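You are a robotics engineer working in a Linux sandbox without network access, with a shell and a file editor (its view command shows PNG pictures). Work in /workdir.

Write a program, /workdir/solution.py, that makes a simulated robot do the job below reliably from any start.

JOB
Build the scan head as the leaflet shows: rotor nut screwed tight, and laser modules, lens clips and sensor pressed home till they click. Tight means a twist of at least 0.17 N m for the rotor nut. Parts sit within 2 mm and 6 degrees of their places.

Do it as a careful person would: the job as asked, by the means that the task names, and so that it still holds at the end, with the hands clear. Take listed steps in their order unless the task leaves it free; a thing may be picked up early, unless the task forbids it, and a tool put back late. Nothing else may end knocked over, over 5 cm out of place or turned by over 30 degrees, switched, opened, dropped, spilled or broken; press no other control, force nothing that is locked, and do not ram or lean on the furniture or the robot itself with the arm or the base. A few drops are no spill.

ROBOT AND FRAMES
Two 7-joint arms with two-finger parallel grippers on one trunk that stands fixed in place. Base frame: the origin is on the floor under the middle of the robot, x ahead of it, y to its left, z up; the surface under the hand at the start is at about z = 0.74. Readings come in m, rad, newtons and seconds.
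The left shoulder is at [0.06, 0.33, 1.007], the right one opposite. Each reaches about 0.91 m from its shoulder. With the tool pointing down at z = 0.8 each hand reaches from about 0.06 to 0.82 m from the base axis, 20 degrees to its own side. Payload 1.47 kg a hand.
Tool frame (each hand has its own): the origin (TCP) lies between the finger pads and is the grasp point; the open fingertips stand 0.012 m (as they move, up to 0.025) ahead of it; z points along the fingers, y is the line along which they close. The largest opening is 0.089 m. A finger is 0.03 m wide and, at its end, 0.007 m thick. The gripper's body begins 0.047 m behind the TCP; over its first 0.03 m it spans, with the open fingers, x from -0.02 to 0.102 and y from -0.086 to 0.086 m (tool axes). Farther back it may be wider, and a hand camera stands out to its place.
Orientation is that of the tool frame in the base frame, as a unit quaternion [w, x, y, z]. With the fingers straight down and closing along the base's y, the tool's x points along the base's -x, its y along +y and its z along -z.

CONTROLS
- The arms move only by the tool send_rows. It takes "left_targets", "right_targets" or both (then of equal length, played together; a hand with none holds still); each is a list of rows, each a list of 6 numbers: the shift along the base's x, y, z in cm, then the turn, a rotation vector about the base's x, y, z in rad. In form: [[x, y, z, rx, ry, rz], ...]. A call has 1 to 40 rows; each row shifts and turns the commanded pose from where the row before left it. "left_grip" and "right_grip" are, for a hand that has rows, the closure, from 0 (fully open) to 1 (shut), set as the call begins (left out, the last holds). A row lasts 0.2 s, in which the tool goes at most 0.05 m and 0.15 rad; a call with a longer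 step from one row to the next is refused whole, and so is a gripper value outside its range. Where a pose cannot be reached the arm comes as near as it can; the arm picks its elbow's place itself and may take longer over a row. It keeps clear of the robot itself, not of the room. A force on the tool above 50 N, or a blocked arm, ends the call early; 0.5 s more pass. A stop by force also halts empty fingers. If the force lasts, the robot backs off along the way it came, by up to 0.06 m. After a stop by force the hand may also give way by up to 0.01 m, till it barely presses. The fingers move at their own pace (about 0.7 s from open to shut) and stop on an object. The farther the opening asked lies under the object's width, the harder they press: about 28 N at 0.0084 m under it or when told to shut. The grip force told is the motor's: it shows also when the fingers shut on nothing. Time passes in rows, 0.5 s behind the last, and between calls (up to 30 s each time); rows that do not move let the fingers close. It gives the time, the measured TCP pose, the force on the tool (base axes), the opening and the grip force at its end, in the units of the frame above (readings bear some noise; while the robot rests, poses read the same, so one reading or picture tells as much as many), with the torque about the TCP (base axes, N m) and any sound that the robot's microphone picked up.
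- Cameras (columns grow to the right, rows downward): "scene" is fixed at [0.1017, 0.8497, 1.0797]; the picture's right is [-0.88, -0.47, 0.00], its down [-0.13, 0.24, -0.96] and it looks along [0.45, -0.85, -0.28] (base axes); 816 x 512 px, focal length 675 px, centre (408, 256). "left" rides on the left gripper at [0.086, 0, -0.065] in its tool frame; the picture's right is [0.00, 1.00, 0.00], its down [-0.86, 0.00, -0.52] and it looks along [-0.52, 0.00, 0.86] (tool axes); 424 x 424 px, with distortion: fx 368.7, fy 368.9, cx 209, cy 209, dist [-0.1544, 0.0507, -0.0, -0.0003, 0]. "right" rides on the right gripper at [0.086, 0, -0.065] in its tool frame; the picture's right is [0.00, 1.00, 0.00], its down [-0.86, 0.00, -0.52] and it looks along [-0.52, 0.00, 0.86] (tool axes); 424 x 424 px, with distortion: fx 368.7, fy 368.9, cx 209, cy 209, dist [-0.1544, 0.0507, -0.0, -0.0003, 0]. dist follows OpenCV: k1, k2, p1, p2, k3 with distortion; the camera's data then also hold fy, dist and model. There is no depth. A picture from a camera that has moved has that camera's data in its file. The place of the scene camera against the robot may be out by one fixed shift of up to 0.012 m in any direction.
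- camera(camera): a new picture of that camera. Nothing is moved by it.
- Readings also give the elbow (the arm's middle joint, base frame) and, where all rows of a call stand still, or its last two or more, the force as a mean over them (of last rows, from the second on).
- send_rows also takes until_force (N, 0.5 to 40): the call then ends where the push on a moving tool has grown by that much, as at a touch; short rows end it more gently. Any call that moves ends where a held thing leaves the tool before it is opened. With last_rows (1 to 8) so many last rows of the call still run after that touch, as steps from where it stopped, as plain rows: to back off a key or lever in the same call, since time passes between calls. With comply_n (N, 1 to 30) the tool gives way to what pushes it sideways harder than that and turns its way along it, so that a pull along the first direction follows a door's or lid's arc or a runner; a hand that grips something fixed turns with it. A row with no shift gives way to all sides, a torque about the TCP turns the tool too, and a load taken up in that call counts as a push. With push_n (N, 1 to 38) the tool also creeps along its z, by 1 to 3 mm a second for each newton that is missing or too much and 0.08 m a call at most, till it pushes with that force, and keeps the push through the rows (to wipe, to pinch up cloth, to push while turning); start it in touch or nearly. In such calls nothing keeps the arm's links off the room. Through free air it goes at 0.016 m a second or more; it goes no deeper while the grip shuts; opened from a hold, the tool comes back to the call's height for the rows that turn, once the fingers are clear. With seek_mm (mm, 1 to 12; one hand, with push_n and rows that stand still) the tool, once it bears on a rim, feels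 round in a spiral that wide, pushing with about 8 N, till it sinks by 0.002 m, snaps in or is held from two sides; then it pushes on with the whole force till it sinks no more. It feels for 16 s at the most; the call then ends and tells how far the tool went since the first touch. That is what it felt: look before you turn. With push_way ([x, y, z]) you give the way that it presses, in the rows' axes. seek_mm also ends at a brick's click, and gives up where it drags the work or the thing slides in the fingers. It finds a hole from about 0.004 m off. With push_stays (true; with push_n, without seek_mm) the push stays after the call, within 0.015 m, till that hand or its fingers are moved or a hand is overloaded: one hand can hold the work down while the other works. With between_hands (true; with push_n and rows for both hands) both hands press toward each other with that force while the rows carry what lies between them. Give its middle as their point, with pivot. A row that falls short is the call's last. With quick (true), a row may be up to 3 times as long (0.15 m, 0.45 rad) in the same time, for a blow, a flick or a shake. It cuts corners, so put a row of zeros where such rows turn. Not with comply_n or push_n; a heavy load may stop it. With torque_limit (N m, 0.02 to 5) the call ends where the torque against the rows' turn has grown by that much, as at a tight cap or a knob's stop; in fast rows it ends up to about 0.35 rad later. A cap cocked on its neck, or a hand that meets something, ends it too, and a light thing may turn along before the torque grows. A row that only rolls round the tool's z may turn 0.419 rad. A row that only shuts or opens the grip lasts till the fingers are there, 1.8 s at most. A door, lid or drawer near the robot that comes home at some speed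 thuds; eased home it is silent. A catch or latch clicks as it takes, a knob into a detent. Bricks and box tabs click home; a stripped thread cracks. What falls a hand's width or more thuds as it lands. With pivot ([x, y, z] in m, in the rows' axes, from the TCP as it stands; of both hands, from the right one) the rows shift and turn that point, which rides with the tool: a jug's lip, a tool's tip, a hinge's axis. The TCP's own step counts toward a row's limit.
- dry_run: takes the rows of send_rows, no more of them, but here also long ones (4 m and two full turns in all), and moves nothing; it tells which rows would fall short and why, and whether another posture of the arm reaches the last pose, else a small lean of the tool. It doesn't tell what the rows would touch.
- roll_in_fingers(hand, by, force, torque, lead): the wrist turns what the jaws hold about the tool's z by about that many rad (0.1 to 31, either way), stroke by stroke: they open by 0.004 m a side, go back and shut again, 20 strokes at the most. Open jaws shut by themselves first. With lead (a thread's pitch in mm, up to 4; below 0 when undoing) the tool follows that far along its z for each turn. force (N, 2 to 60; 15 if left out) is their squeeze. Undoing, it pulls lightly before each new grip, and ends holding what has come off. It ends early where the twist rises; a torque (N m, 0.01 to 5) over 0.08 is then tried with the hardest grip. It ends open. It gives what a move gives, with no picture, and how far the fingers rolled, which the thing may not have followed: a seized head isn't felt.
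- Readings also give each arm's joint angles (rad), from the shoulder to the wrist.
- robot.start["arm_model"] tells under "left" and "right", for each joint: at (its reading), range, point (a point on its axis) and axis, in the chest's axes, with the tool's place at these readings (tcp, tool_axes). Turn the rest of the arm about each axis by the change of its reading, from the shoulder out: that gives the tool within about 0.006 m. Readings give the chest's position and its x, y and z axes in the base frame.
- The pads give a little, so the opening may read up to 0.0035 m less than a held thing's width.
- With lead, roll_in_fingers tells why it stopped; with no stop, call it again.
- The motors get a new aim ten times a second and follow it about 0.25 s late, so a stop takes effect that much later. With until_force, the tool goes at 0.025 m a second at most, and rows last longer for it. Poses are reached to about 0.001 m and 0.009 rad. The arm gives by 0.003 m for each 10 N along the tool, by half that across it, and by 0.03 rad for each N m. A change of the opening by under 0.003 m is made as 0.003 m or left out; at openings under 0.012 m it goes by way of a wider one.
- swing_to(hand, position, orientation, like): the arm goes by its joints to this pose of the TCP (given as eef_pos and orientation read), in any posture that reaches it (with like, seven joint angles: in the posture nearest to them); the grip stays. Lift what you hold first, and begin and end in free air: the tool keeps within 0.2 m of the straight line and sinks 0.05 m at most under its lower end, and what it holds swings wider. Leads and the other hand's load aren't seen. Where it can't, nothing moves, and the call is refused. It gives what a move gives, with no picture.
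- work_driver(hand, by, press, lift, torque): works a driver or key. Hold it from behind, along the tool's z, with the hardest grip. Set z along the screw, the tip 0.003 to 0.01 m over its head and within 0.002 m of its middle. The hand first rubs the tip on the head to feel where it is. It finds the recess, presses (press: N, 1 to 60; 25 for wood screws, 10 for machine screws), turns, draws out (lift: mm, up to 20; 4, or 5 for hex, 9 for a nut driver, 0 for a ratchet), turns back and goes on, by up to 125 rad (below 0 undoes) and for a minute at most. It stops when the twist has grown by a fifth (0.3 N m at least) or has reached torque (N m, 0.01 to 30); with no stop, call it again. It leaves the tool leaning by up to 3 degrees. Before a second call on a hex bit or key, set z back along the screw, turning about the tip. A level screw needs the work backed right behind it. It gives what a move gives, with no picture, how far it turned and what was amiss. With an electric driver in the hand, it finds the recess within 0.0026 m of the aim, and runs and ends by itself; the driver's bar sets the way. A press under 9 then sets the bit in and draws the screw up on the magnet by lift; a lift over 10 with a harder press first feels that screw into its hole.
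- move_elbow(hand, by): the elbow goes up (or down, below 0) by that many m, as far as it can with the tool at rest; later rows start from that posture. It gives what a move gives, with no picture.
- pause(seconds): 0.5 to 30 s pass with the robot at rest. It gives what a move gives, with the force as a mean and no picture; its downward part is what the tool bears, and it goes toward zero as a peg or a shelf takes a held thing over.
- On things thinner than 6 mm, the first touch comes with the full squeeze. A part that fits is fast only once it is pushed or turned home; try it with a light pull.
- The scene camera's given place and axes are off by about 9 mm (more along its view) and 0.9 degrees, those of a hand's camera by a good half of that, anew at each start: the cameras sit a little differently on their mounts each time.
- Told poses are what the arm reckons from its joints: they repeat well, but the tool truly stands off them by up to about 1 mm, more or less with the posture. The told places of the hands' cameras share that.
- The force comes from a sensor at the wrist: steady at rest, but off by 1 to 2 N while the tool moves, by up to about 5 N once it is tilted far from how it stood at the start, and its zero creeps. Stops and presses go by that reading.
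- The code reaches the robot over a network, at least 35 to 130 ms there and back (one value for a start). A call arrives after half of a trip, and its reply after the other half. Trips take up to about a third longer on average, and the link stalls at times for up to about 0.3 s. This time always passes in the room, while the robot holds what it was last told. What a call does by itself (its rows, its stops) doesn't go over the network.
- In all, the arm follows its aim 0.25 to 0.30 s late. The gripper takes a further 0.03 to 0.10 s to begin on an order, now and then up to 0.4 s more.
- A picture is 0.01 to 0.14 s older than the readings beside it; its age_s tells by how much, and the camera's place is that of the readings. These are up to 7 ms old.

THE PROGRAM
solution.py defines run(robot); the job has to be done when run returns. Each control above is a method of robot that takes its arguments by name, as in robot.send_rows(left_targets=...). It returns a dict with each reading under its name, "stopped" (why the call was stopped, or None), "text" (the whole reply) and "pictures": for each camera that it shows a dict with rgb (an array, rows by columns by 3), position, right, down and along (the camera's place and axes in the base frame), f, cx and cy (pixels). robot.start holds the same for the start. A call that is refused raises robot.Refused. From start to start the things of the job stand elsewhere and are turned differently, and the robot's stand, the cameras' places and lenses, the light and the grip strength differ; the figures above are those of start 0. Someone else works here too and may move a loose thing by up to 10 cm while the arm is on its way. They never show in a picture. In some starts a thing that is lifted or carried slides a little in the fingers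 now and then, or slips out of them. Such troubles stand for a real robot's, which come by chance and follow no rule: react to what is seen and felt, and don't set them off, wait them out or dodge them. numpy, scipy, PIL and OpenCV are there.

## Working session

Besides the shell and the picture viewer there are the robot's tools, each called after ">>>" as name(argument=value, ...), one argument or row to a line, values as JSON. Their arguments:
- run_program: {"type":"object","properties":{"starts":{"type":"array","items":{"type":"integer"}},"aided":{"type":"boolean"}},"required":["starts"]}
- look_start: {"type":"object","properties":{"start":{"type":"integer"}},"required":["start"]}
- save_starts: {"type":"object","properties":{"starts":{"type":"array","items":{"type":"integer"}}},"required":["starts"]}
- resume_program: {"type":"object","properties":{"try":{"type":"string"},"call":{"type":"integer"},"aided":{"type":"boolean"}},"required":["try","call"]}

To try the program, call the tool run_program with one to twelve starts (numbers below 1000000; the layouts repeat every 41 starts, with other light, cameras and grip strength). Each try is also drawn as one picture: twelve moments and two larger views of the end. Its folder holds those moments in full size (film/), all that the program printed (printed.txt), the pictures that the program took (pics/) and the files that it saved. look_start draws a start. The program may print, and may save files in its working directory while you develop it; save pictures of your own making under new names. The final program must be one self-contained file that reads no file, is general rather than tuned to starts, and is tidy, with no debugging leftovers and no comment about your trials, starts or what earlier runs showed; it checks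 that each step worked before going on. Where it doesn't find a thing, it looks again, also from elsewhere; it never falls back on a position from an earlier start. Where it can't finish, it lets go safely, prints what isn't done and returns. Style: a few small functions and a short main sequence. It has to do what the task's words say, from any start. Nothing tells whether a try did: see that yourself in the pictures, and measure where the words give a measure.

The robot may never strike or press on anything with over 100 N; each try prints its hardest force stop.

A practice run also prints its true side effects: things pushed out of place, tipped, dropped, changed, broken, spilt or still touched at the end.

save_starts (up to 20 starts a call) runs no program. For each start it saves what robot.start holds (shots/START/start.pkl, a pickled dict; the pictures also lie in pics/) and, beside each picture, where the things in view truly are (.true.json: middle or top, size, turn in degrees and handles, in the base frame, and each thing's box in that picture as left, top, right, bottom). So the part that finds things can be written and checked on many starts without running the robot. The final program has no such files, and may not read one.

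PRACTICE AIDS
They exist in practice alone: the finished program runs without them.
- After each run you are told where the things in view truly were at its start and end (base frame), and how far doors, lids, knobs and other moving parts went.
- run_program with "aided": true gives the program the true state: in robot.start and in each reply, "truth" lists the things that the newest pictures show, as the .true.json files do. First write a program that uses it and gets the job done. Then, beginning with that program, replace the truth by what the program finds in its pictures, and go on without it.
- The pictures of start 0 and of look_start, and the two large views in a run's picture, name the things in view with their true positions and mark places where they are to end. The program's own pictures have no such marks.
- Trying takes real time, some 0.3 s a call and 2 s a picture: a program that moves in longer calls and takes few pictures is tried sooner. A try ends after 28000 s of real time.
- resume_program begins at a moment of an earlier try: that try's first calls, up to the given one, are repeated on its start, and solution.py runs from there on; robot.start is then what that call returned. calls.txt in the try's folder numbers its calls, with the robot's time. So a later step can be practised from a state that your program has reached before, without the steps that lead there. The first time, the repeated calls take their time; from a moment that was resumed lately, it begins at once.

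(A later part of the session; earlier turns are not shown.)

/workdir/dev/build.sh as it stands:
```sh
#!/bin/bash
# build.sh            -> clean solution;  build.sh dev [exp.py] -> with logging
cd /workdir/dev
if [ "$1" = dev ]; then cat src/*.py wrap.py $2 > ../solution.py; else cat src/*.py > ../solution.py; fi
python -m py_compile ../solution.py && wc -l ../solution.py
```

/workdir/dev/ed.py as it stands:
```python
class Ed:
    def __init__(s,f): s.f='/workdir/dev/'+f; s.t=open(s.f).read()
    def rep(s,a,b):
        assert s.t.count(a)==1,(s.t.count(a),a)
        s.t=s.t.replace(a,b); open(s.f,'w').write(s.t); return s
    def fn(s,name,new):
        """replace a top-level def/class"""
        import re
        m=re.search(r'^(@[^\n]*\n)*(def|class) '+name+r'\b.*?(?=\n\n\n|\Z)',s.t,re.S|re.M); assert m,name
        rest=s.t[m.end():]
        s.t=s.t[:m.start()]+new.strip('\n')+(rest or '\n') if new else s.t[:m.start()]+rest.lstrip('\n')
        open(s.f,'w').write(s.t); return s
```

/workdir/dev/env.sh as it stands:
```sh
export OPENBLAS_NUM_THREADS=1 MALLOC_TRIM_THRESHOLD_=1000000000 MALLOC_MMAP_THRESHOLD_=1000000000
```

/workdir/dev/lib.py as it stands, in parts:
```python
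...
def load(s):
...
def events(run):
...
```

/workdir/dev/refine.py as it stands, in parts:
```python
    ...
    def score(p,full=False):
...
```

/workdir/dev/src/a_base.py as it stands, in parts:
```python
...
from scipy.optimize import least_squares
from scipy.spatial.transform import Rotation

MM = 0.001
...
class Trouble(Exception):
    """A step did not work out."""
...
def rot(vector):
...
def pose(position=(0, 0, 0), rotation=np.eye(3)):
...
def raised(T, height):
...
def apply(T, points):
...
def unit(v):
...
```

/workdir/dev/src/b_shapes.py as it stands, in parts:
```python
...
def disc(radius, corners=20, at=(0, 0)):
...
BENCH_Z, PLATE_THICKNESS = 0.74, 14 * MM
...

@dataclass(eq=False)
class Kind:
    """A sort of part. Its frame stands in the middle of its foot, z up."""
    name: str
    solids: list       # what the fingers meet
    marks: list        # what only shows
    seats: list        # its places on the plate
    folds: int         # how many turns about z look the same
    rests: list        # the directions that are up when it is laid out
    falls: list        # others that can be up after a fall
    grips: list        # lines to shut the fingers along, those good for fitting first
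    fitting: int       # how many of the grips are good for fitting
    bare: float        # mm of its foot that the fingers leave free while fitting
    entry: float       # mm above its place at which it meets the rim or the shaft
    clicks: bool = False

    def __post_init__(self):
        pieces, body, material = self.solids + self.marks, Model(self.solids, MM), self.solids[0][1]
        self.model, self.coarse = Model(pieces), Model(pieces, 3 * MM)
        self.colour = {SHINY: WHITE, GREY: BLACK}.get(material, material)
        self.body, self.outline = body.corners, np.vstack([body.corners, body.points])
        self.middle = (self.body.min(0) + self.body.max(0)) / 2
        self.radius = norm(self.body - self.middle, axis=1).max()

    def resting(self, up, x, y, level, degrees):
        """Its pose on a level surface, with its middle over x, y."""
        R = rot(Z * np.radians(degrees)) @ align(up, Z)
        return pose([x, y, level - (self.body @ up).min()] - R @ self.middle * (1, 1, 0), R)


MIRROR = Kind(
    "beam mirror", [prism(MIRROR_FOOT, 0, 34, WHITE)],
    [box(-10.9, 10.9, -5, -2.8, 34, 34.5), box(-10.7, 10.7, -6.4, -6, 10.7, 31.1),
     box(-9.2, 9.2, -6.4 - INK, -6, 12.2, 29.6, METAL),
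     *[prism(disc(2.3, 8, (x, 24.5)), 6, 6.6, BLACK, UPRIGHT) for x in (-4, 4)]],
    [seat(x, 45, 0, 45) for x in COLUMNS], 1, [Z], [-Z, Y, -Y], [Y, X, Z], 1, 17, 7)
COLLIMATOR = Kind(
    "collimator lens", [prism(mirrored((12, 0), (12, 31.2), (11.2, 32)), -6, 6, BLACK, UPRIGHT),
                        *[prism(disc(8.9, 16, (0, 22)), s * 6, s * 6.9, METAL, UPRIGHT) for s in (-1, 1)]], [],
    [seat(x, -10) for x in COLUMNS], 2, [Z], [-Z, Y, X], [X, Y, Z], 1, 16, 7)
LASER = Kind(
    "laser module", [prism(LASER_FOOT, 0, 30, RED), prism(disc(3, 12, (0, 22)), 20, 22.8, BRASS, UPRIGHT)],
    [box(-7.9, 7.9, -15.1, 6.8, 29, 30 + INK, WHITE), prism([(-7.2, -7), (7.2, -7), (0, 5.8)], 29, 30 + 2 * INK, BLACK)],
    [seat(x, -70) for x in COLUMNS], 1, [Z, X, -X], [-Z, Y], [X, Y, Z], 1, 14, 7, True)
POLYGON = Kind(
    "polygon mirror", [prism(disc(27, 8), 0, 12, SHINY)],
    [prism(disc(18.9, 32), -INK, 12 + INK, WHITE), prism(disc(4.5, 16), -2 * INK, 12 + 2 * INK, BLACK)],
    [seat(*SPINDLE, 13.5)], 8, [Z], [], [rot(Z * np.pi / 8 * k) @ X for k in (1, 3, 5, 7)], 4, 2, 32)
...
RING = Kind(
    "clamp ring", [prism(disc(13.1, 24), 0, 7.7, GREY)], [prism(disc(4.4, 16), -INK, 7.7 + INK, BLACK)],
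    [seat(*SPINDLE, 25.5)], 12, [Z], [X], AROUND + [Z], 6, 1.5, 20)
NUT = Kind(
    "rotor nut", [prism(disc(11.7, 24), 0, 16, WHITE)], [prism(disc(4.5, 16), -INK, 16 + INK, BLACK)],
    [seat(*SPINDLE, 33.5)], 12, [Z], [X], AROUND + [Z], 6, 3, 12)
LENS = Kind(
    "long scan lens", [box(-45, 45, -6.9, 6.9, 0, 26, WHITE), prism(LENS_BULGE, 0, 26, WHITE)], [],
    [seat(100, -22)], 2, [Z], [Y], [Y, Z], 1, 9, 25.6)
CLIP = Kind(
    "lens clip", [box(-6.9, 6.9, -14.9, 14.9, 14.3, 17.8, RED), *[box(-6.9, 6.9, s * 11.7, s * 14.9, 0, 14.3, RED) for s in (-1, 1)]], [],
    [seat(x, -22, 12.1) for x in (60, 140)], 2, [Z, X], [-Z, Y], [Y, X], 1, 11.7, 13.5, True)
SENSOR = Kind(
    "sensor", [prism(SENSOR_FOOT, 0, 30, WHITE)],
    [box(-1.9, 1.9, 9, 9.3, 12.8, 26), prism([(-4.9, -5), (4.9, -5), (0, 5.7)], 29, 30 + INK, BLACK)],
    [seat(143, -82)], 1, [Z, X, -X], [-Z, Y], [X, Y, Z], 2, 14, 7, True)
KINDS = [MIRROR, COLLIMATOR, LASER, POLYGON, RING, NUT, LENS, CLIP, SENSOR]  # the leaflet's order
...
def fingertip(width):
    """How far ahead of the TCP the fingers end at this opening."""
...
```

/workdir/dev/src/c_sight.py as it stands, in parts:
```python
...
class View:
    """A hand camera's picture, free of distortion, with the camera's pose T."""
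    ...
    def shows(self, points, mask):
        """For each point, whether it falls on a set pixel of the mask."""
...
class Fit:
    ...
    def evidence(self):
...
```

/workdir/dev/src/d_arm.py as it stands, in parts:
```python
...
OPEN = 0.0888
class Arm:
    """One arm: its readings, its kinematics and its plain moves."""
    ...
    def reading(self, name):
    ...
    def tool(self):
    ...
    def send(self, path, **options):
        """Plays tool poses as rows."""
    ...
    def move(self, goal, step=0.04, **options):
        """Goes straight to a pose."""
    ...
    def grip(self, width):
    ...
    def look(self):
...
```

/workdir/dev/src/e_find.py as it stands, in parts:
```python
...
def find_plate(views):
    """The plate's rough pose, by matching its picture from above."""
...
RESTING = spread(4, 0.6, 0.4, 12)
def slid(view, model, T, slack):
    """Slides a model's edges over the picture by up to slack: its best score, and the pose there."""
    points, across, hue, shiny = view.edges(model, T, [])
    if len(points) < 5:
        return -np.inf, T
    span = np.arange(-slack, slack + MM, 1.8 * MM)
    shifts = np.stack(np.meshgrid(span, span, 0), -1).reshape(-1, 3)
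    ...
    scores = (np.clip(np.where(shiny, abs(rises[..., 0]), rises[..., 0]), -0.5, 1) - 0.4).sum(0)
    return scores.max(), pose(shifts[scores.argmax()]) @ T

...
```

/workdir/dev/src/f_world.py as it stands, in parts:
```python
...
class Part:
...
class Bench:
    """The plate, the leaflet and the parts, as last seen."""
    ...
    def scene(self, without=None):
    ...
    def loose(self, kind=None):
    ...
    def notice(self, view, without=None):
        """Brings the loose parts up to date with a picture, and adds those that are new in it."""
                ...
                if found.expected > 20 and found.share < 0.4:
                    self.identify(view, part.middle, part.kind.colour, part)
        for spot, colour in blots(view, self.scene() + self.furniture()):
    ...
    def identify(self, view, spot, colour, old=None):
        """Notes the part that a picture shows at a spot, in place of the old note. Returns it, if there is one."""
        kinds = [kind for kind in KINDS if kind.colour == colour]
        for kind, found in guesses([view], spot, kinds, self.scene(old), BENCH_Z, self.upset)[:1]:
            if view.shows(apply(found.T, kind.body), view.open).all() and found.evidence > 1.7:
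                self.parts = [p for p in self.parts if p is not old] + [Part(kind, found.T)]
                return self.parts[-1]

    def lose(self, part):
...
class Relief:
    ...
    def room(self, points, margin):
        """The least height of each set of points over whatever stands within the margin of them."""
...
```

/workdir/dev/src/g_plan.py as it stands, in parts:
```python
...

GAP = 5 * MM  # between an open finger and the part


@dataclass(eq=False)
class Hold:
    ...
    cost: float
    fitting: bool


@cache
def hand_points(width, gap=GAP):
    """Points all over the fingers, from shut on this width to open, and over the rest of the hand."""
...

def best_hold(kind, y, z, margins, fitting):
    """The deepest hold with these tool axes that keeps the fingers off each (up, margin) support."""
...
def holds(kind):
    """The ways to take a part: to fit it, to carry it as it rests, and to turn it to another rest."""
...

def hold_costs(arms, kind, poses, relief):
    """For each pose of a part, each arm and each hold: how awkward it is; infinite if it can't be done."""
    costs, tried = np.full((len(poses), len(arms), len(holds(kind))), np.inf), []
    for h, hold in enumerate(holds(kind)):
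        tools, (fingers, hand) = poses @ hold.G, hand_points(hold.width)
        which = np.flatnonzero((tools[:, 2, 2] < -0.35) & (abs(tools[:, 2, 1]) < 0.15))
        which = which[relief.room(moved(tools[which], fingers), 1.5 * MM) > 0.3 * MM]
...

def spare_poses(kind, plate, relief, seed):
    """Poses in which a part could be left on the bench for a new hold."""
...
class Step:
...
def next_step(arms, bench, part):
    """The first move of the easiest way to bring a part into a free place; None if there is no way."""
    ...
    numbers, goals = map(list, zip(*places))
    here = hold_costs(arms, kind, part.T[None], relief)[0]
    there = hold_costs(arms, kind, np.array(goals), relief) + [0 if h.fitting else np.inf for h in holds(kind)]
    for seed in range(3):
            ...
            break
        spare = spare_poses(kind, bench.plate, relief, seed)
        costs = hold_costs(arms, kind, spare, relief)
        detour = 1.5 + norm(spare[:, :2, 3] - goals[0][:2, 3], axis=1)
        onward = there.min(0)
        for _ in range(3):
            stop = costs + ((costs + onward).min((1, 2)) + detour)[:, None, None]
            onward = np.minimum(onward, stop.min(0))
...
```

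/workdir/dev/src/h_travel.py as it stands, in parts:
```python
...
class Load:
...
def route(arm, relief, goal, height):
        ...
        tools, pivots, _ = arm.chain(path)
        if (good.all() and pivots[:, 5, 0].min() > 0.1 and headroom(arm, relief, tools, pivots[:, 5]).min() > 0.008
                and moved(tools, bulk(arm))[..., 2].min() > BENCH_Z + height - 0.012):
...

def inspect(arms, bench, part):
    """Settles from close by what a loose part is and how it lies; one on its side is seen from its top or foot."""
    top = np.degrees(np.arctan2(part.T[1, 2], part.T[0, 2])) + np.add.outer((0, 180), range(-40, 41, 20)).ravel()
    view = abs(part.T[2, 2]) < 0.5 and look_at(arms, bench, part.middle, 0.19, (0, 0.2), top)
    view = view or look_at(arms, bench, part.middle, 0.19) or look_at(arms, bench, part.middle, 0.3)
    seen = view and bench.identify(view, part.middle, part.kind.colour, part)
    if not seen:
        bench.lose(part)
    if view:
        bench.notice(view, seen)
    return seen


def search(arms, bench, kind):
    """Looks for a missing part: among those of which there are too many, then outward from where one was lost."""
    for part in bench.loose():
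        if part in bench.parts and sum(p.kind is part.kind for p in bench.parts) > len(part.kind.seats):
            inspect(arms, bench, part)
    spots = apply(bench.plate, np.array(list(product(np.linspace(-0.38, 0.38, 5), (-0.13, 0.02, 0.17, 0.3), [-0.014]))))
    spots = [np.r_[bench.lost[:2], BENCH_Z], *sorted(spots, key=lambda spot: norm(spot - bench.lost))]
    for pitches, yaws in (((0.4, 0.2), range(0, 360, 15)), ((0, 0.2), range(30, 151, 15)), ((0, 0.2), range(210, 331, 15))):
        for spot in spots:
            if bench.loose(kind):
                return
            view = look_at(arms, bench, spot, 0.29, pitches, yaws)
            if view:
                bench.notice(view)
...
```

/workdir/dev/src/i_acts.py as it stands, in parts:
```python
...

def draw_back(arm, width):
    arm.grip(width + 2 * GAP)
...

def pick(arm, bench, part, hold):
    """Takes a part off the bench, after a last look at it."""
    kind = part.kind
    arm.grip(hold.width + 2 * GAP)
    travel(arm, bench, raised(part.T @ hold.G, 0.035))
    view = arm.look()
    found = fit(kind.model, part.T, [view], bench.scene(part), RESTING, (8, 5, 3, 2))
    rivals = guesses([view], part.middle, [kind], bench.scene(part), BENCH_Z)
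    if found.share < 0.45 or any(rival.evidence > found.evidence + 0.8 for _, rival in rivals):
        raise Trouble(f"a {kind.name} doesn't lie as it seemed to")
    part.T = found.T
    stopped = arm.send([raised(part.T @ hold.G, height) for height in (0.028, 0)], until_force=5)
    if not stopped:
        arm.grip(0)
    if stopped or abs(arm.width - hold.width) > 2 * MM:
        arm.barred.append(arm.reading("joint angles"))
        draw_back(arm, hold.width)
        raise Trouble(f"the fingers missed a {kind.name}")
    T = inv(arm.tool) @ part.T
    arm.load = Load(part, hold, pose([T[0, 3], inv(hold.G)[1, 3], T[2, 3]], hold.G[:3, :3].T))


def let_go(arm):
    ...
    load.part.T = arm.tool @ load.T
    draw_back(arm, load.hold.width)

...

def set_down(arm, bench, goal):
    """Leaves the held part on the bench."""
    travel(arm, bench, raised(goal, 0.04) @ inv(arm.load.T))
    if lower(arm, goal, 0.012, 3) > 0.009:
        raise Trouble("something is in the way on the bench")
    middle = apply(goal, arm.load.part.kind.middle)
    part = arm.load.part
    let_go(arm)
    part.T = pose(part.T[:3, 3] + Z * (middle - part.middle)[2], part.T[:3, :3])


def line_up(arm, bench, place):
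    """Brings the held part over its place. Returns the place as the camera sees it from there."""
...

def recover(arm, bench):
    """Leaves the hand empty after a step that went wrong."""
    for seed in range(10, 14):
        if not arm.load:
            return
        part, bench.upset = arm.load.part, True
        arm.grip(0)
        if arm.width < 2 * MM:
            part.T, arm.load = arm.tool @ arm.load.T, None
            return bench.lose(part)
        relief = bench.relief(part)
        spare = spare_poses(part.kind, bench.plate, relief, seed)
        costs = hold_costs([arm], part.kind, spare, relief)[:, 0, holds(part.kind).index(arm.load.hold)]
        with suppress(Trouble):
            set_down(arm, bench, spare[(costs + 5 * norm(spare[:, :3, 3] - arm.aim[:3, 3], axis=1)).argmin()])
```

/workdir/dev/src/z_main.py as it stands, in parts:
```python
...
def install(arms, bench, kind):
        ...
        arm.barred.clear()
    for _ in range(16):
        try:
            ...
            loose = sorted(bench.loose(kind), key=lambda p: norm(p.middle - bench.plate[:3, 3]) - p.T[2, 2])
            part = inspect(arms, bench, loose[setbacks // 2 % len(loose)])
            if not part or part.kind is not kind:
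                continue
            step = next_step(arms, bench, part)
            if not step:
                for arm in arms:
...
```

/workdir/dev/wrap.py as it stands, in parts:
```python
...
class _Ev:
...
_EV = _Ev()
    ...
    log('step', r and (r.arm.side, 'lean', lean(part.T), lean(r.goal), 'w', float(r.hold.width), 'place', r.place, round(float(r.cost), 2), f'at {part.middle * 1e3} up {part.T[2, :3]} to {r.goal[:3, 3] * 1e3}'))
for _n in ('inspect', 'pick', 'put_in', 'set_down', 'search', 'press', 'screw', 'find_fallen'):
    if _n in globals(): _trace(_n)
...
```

View /workdir/pics/a.png

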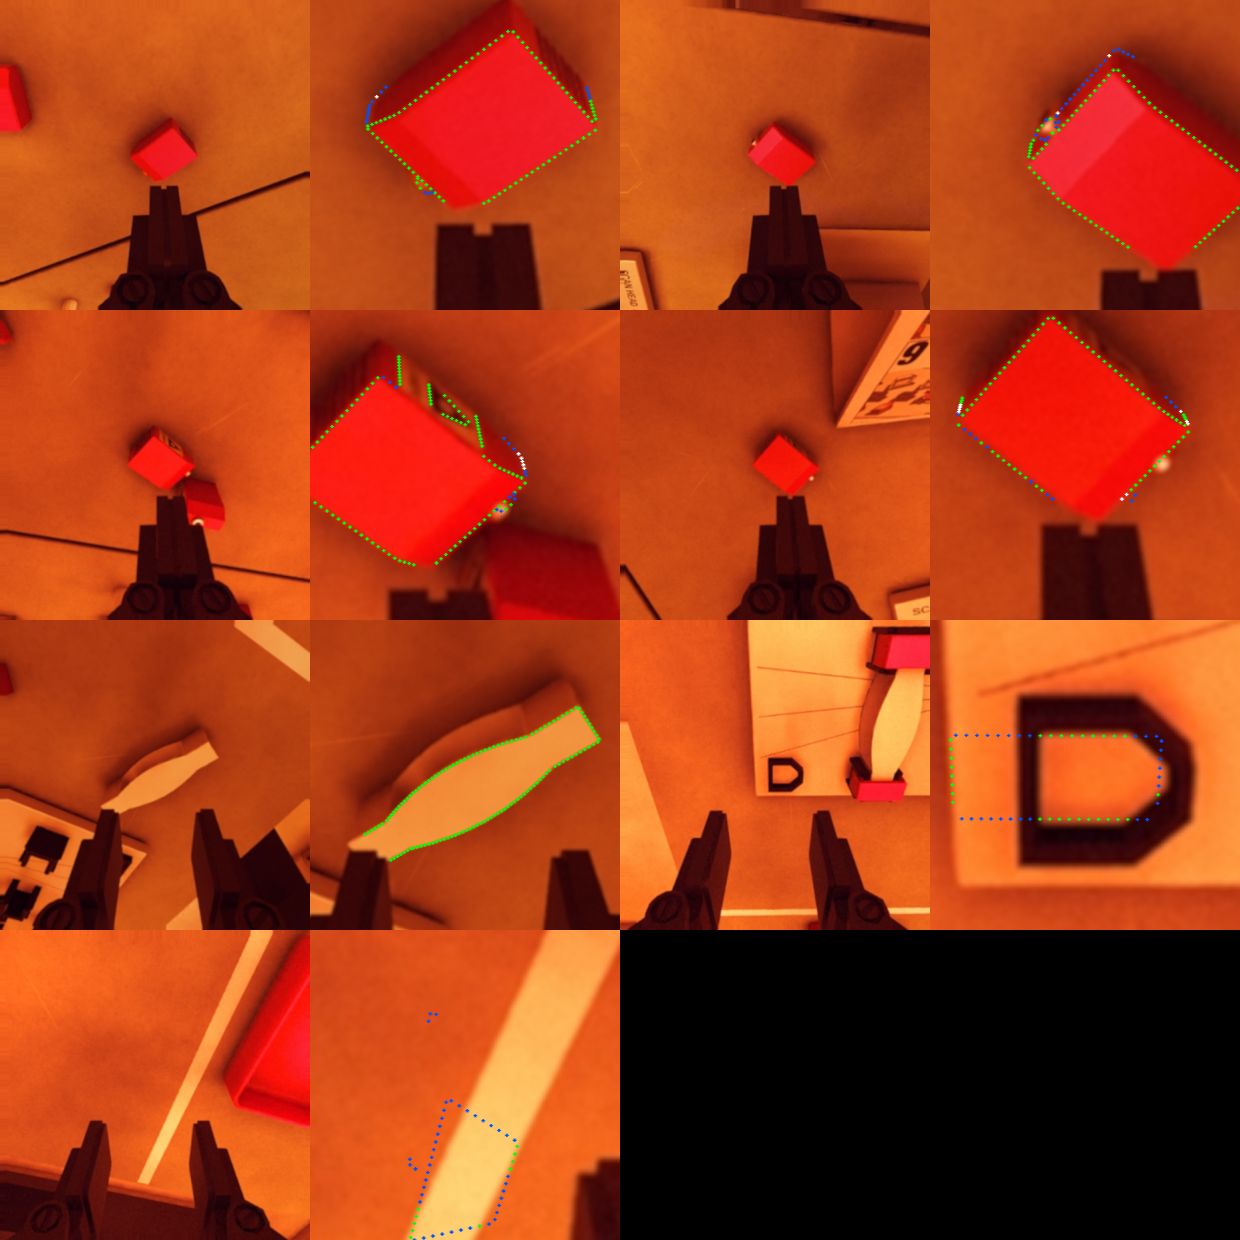

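```bash
cd /workdir/dev; . ./env.sh
python - <<'E'
from ed import Ed
e=Ed('src/a_base.py')
e.rep("from scipy.spatial.transform","from scipy.spatial.distance import cdist\nfrom scipy.spatial.transform")
e=Ed('src/b_shapes.py')
e.rep("[-Z, Y], [X, Y, Z], 1, 14, 7, True)\nPOLYGON","[-Z, Y], [X, Z], 1, 14, 7, True)\nPOLYGON")
e.rep('''        return pose([x, y, level - (self.body @ up).min()] - R @ self.middle * (1, 1, 0), R)
''','''        return pose([x, y, BENCH_Z - (self.body @ up).min()] - R @ self.middle * (1, 1, 0), R)

    def alike(self, A, B, within):
        """Whether two poses of it look the same."""
        return cdist(apply(A, self.model.corners), apply(B, self.model.corners)).min(1).max() < within
''')
e.rep("def resting(self, up, x, y, level, degrees):\n        \"\"\"Its pose on a level surface,","def resting(self, up, x, y, degrees):\n        \"\"\"Its pose on the bench,")
e=Ed('src/e_find.py')
e.fn('guesses','''
@dataclass
class Guess:
    kind: Kind
    T: np.ndarray
    evidence: float


def distinct(guesses, within, most):
    """The best guesses that differ from each other."""
    kept = []
    for guess in sorted(guesses, key=lambda guess: -guess.evidence):
        if len(kept) < most and not any(g.kind is guess.kind and g.kind.alike(g.T, guess.T, within) for g in kept):
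            kept.append(guess)
    return kept


def weighed(guess, view, others):
    """A guess at a resting part, fitted to one more picture, with what that adds to the evidence."""
    found = fit(guess.kind.model, guess.T, [view], others, RESTING, (4, 3, 2, 2))
    return Guess(guess.kind, found.T, guess.evidence + found.evidence)


def guesses(view, spot, kinds, others, fallen):
    """What may rest on the bench at a spot, the likeliest first."""
    rough = [Guess(kind, *slid(view, kind.coarse, kind.resting(up, *spot[:2], degrees), 0.0162))
             for kind in kinds for up in kind.rests + kind.falls * fallen
             for degrees in np.arange(0, 360 / kind.folds if up[2] else 360, np.degrees(0.0045 / kind.radius))]
    least = max(0.4 * max(guess.evidence for guess in rough), 1)
    rough = distinct([guess for guess in rough if guess.evidence > least], 6 * MM, 10)
    priors = [Guess(g.kind, g.T, -0.6 * (max(g.kind.rests @ g.T[2, :3]) < 0.9)) for g in rough]
    return distinct([weighed(guess, view, others) for guess in priors], 4 * MM, 4)
''')
e.rep("its best score, and the pose there.","the best pose, and its score.")
e.rep("        return -np.inf, T\n","        return T, -np.inf\n")
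e.rep("    return scores.max(), pose(shifts[scores.argmax()]) @ T","    return pose(shifts[scores.argmax()]) @ T, scores.max()")
e=Ed('src/f_world.py')
e.rep('''                    self.identify(view, part.middle, part.kind.colour, part)''','''                    self.identify(view, part.middle, part.kind.colour, part)''')
e.rep('''        """Notes the part that a picture shows at a spot, in place of the old note. Returns it, if there is one."""
        kinds = [kind for kind in KINDS if kind.colour == colour]
        for kind, found in guesses([view], spot, kinds, self.scene(old), BENCH_Z, self.upset)[:1]:
            if view.shows(apply(found.T, kind.body), view.open).all() and found.evidence > 1.7:
                self.parts = [p for p in self.parts if p is not old] + [Part(kind, found.T)]
                return self.parts[-1]
''','''        """Notes the part that a picture shows at a spot, in place of the old note."""
        kinds = [kind for kind in KINDS if kind.colour == colour]
        for guess in guesses(view, spot, kinds, self.scene(old), self.upset)[:1]:
            if view.shows(apply(guess.T, guess.kind.body), view.open).all() and guess.evidence > 1.7:
                self.parts = [p for p in self.parts if p is not old] + [Part(guess.kind, guess.T)]
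''')
e=Ed('src/h_travel.py')
e.fn('inspect','''
def inspect(arms, bench, part):
    """Settles from close by what a loose part is and how it lies, from more sides if in doubt; False if it is gone."""
    top = np.degrees(np.arctan2(part.T[1, 2], part.T[0, 2]))  # one on its side tells most from its top or foot
    ranked, view, others = [], None, bench.scene(part)
    for turn, distance in ((0, 0.19), (90, 0.21), (45, 0.28)):
        yaws = top + turn + np.add.outer((0, 180), range(-40, 41, 20)).ravel()
        view = look_at(arms, bench, part.middle, distance, (0, 0.2, 0.45), yaws)
        if not view:
            continue
        ranked = distinct([weighed(guess, view, others) for guess in ranked], 4 * MM, 4)
        for kinds, enough in (([part.kind], 1.7), ([k for k in KINDS if k.colour == part.kind.colour], 3)):
            if not ranked or ranked[0].evidence < enough:
                ranked = guesses(view, part.middle, kinds, others, True)
        lead = [guess.evidence for guess in ranked] + [0, 0]
        if lead[0] > max(lead[1] + 0.9, 1.7) or (lead[0] < 0.5 and turn):
            break
    there = bool(ranked) and ranked[0].evidence > 1.7
    if there:
        part.kind, part.T = ranked[0].kind, ranked[0].T
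    else:
        bench.lose(part)
    if view:
        bench.notice(view, part)
    return there
''')
e.rep("headroom(arm, relief, tools, pivots[:, 5]).min() > 0.008","headroom(arm, relief, tools, pivots[:, 5]).min() > 0.014")
e=Ed('src/g_plan.py')
e.rep('''def hold_costs(arms, kind, poses, relief):''','''def hold_costs(arms, options, poses, relief, slant=0.15):''')
e.rep("(len(poses), len(arms), len(holds(kind)))","(len(poses), len(arms), len(options))")
e.rep("for h, hold in enumerate(holds(kind)):\n        tools, (fingers, hand) = poses @ hold.G, hand_points(hold.width)","for h, hold in enumerate(options):\n        tools, (fingers, hand) = poses @ hold.G, hand_points(hold.width, hold.gap)")
e.rep("(abs(tools[:, 2, 1]) < 0.15))","(abs(tools[:, 2, 1]) < slant))")
e.rep("def hand_points(width, gap=GAP):","def hand_points(width, gap):")
e.rep('''GAP = 5 * MM  # between an open finger and the part


''','')
e.rep("""    fitting: bool

""","""    fitting: bool = False
    gap: float = 5 * MM  # between an open finger and the part

""")
e.fn('spare_poses','''
def spare_poses(kind, ups, plate, relief, seed):
    """Poses in which a part could be left on the bench for a new hold."""
    chance = np.random.default_rng(seed)
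    spots = apply(plate, chance.uniform((-0.36, -0.155, 0), (0.32, 0.2, 0), (4000, 3)))
    rim = np.insert(np.vstack([disc(kind.radius + 0.008, 12), disc(0.012, 5)]), 2, -0.012, axis=1)
    spots = spots[relief.room(spots[:, None] + rim, 9 * MM) > 0][:300]
    return np.array([kind.resting(ups[chance.integers(len(ups))], x, y, chance.uniform(0, 360)) for x, y, _ in spots])
''')
e.rep("here = hold_costs(arms, kind, part.T[None], relief)[0]","here = hold_costs(arms, holds(kind), part.T[None], relief)[0]")
e.rep("hold_costs(arms, kind, np.array(goals), relief)","hold_costs(arms, holds(kind), np.array(goals), relief)")
e.rep("spare = spare_poses(kind, bench.plate, relief, seed)\n        costs = hold_costs(arms, kind, spare, relief)","spare = spare_poses(kind, [Z] * 2 + kind.rests + kind.falls * 2, bench.plate, relief, seed)\n        costs = hold_costs(arms, holds(kind), spare, relief)")
e.rep("for _ in range(3):\n            stop","for _ in range(4):\n            stop")
e.t+='''

@cache
def odd_holds(kind):
    """Many more holds, shallow and off-centre ones too, for a part that leans or is hemmed in."""
    found = []
    for line, side, degrees in product(kind.grips, (1, -1), range(0, 360, 15)):
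        y = side * line
        z = rot(y * np.radians(degrees)) @ (X if abs(y[2]) > 0.5 else -Z)
        G, depths, shifts = hold_grid(kind, y, z)
        for aside, deep in product((-12, -6, 0, 6, 12), (3, 5, 8, 12)):
            which = np.flatnonzero((shifts[:, 0] == aside) & (depths > deep * MM))
            if len(which):
                best = which[depths[which].argmin()]
                found.append(Hold(G(best), round(np.ptp(kind.outline @ y), 4), 1.5 - deep / 8 + abs(aside) / 20, gap=3 * MM))
    return found


def spare_spot(arm, bench, part, hold, seed):
    """A pose nearby on the bench to leave a part in, lying as it does but with the fingers level; None if none."""
    up, y, relief = part.T[2, :3], hold.G[:3, 1], bench.relief(part)
    spare = spare_poses(part.kind, [unit(up - y * (up @ y))], bench.plate, relief, seed)
    costs = hold_costs([arm], [hold], spare, relief)[:, 0, 0] + 5 * norm(spare[:, :3, 3] - part.middle, axis=1)
    return spare[costs.argmin()] if np.isfinite(costs.min()) else None


def way_out(arms, bench, part):
    """A move that takes a part to an open spot by whatever hold there is; None if there is none."""
    options = odd_holds(part.kind)
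    costs = hold_costs(arms, options, part.T[None], bench.relief(part), 0.7)[0]
    for a, h in np.transpose(np.unravel_index(costs.argsort(None)[:12], costs.shape)):
        goal = spare_spot(arms[a], bench, part, options[h], h) if np.isfinite(costs[a, h]) else None
        if goal is not None:
            return Step(arms[a], options[h], goal, None, costs[a, h])
'''
e.fn('best_hold','''
SHIFTS = np.mgrid[-18:19, -24:25].reshape(2, -1).T  # mm of the fingertips from the part's middle: aside, ahead


def hold_grid(kind, y, z):
    """For these tool axes and each of the shifts: the tool's pose, the fingertips' place, and how deep they hold."""
    x, points = np.cross(y, z), kind.outline
    low, high = (points @ y).min(), (points @ y).max()
    tips = kind.middle + y * ((low + high) / 2 - kind.middle @ y) + SHIFTS @ [x, z] * MM
    depths = np.min([np.minimum((tips @ z)[:, None] - MM - face @ z, 15 * MM - abs((tips @ x)[:, None] - face @ x)).max(1)
                     for face in (points[points @ y < low + 0.6 * MM], points[points @ y > high - 0.6 * MM])], 0)
    tools = np.tile(pose(rotation=np.array([x, y, z]).T), (len(tips), 1, 1))
    tools[:, :3, 3] = tips - z * fingertip(high - low)
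    return tools, tips, depths, round(high - low, 4)


def best_hold(kind, y, z, margins, fitting):
    """The deepest hold with these tool axes that keeps the fingers off each (up, margin) support."""
    tools, tips, depths, width = hold_grid(kind, y, z)
    worth = depths - SHIFTS[:, 0].__abs__() * 0.2 * MM - SHIFTS[:, 1] * 0.01 * MM
    for up, margin in margins:
        worth[tips @ up - 16 * MM * abs(np.cross(y, z) @ up) < (kind.body @ up).min() + margin * MM] = -1
    best = worth.argmax()
    return Hold(tools[best], width, 0.6 - 40 * depths[best], fitting) if worth[best] > 2 * MM else None
'''.replace("SHIFTS[:, 0].__abs__()","abs(SHIFTS[:, 0])"))
e.rep("        G, depths, shifts = hold_grid(kind, y, z)\n","        tools, _, depths, width = hold_grid(kind, y, z)\n")
e.rep("(shifts[:, 0] == aside)","(SHIFTS[:, 0] == aside)")
e.rep("""                best = which[depths[which].argmin()]
                found.append(Hold(G(best), round(np.ptp(kind.outline @ y), 4), 1.5 - deep / 8 + abs(aside) / 20, gap=3 * MM))""",
"""                found.append(Hold(tools[which[0]], width, 1.5 - deep / 8 + abs(aside) / 20, gap=3 * MM))""")
e=Ed('src/i_acts.py')
e.fn('draw_back','''
def backed(tool, distance):
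    """The tool's pose as far up from this one as it gets between the part's faces."""
    return pose(distance * unit(Z - tool[:3, 1] * tool[2, 1])) @ tool


def draw_back(arm, hold):
    arm.grip(hold.width + 2 * hold.gap)
    arm.move(backed(arm.aim, 0.04))
''')
e.fn('pick','''
def pick(arm, bench, part, hold):
    """Takes a part, after a last look at it."""
    kind = part.kind
    arm.grip(hold.width + 2 * hold.gap)
    travel(arm, bench, backed(part.T @ hold.G, 0.035))
    found = fit(kind.model, part.T, [arm.look()], bench.scene(part), RESTING, (8, 5, 3, 2))
    if found.share < 0.45:
        raise Trouble(f"a {kind.name} doesn't lie as it seemed to")
    part.T = found.T
    stopped = arm.send([backed(part.T @ hold.G, height) for height in (0.028, 0)], until_force=5)
    if not stopped:
        arm.grip(0)
    if stopped or abs(arm.width - hold.width) > 2.5 * MM:
        arm.barred.append(arm.reading("joint angles"))
        draw_back(arm, hold)
        raise Trouble(f"the fingers missed a {kind.name}")
    T = inv(arm.tool) @ part.T
    T[1, 3] = inv(hold.G)[1, 3] + (T[1, 3] - inv(hold.G)[1, 3]) * 0
    arm.load = Load(part, hold, pose(T[:3, 3], hold.G[:3, :3].T))
'''.replace("""    T[1, 3] = inv(hold.G)[1, 3] + (T[1, 3] - inv(hold.G)[1, 3]) * 0
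    arm.load = Load(part, hold, pose(T[:3, 3], hold.G[:3, :3].T))""","""    arm.load = Load(part, hold, pose([T[0, 3], inv(hold.G)[1, 3], T[2, 3]], hold.G[:3, :3].T))"""))
e.rep("draw_back(arm, load.hold.width)","draw_back(arm, load.hold)")
e.fn('recover','''
def recover(arm, bench):
    """Leaves the hand empty after a step that went wrong."""
    for seed in range(4):
        if not arm.load:
            return
        part, bench.upset = arm.load.part, True
        part.T = arm.tool @ arm.load.T
        arm.grip(0)
        if arm.width < 2 * MM:
            arm.load = None
            arm.grip(OPEN)
            return bench.lose(part)
        goal = spare_spot(arm, bench, part, arm.load.hold, seed)
        if goal is not None:
            with suppress(Trouble):
                set_down(arm, bench, goal)
''')
e.fn('set_down','''
def set_down(arm, bench, goal):
    """Leaves the held part on the bench."""
    part = arm.load.part
    travel(arm, bench, raised(goal, 0.03) @ inv(arm.load.T))
    height = lower(arm, goal, 0.016, 3)
    if height > 0.011:
        bench.notice(arm.look(), part)
        raise Trouble("something is in the way on the bench")
    let_go(arm)
    part.T = raised(part.T, -height)
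''')
e=Ed('src/z_main.py')
e.rep("""            part = inspect(arms, bench, loose[setbacks // 2 % len(loose)])
            if not part or part.kind is not kind:
                continue
            step = next_step(arms, bench, part)
""","""            part = loose[setbacks // 2 % len(loose)]
            if not inspect(arms, bench, part) or part.kind is not kind:
                continue
            step = next_step(arms, bench, part) or way_out(arms, bench, part)
""")
e.rep("range(16)","range(24)")
E
cat > t16.py <<'E'
from lib import *
class R: pass
tot=0
for run in sys.argv[1:]:
    S=pickle.load(open(f'/workdir/runs/{run}/states.pkl','rb')); st=S[min(S)]; r=R(); r.start=st['start']
    arms=Arm(r,'left'),Arm(r,'right'); b=Bench(st['plate']); b.leaflets=st['leaflets']; b.parts=[Part(KINDS[d['kind']],d['T']) for d in st['parts']]
    out=[]; t=time.time()
    for k in KINDS:
        for _ in k.seats:
            L=sorted(b.loose(k), key=lambda p: norm(p.middle - b.plate[:3, 3]) - p.T[2, 2])
            if not L: out.append('none'); continue
            p=L[0]; seq=''
            for i in range(7):
                s=next_step(arms,b,p)
                if not s: seq+='X'; break
                p.T=s.goal; u=s.goal[2,:3]; seq+='xyz'[abs(u).argmax()] if u.sum()>0 else 'XYZ'[abs(u).argmax()]
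                if s.place is not None: p.place=s.place; break
            if len(seq)>1: out.append(k.name[:4]+':'+seq)
    print(run,out,round(time.time()-t),flush=True)
E
(python t16.py 021_start3 021_start4 021_start5 > /tmp/a.txt 2>&1 &); python t16.py 021_start6 021_start7 021_start8; sleep 20; cat /tmp/a.txt
```

```text
021_start6 ['lase:yzz', 'lase:yzz', 'lase:yzz', 'lase:xyzz', 'lens:zz', 'lens:xzz', 'sens:zz'] 73
021_start7 ['coll:zz', 'coll:zz', 'lase:yzz', 'lase:xyzz', 'lase:yzz', 'lase:yzz', 'lens:xzz', 'lens:xzz', 'sens:Xzz'] 102
021_start8 ['beam:zz', 'beam:zz', 'lase:Xyzz', 'lase:yzz', 'lase:Xyzz', 'lase:yzz', 'lens:zz', 'lens:xzz', 'sens:xzz'] 93
021_start3 ['beam:zz', 'lase:xyzz', 'lase:yzz', 'lase:yzz', 'lase:yzz', 'lens:zz', 'lens:xzz', 'sens:zz'] 82
021_start4 ['coll:zz', 'lase:yzz', 'lase:yzz', 'lase:yzz', 'lase:yzz', 'lens:xzz', 'lens:xzz', 'sens:zz'] 83
021_start5 ['beam:zz', 'beam:zz', 'lase:yzz', 'lase:yzz', 'lase:yzz', 'lase:yzz', 'lens:xzz', 'lens:xxzz', 'sens:zz'] 86
```

```bash
cd /workdir/dev; . ./env.sh; cat > x2.py <<'E'
def experiment(robot):
    arms = left, right = Arm(robot, "left"), Arm(robot, "right")
    left.other, right.other = right, left
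    bench = Bench(find_plate([View(robot.start["pictures"][arm.side], arm.width, arm.correction) for arm in arms]))
    survey(arms, bench)
    rng = np.random.default_rng(int(bench.plate[0, 3] * 1e7))
    a, b = rng.random(2) < 0.5
    for kind in [MIRROR] * 3 + [COLLIMATOR] * 3 + [LASER] + [POLYGON] * int(a) + [LENS] * int(b):
        with suppress(Lost): install(arms, bench, kind)
    drops = [[MIRROR, COLLIMATOR][rng.integers(2)], LASER, [POLYGON, RING, NUT][rng.integers(1, 3) if a else 0], CLIP if b else LENS, SENSOR, [MIRROR, COLLIMATOR, NUT, CLIP][rng.integers(4)]]
    for kind in drops:
        try:
            part = bench.loose(kind)[0]
            if not inspect(arms, bench, part): continue
            free = [T for i, T in enumerate(kind.seats) if not any(p.kind is kind and p.place == i for p in bench.parts)]
            spot = (bench.plate @ free[rng.integers(len(free))])[:3, 3] + np.r_[rng.uniform(-.04, .04, 2), 0]
            ups = [Hold(h.G, h.width, h.cost) for h in holds(kind) if (part.T @ h.G)[2, 2] < -0.9]
            goals = np.array([pose([*spot[:2], 0.815], rot(Z * k * .5) @ part.T[:3, :3]) for k in range(12)])
            c = hold_costs(arms, ups, part.T[None], bench.relief(part)) + hold_costs(arms, ups, goals, bench.relief(part)) + rng.random((12, 1, 1))
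            g, i, h = np.unravel_index(c.argmin(), c.shape)
            if not np.isfinite(c.min()): continue
            arm = arms[i]; pick(arm, bench, part, ups[h])
            travel(arm, bench, goals[g] @ inv(arm.load.T))
            way = np.r_[rng.normal(0, .01, 2), 0]
            arm.send([pose(way * k) @ arm.aim for k in (1, 2, 3)], **{arm.side + '_grip': 0.0})
            part.T, arm.load = arm.tool @ arm.load.T, None; bench.lose(part)
            n0 = _S.n
            for yaw in (0, 90, 180, 270):
                look_at(arms, bench, np.r_[bench.lost[:2], 0.76], 0.25, (0.25, 0.1, 0.45), np.arange(-30, 31, 15) + yaw)
            _EV.append(dict(n=_S.n, call='drop', kind=kind.name, n0=n0, lost=bench.lost, state=_state()))
        except (Trouble, IndexError) as e:
            log('skip', e)
            for arm in arms: recover(arm, bench)
E
python - <<'E'
from ed import Ed
e=Ed('wrap.py')
e.rep("'find_fallen')","'hunt', 'way_out')")
E
./build.sh dev x2.py
```

```text
1432 ../solution.py
```

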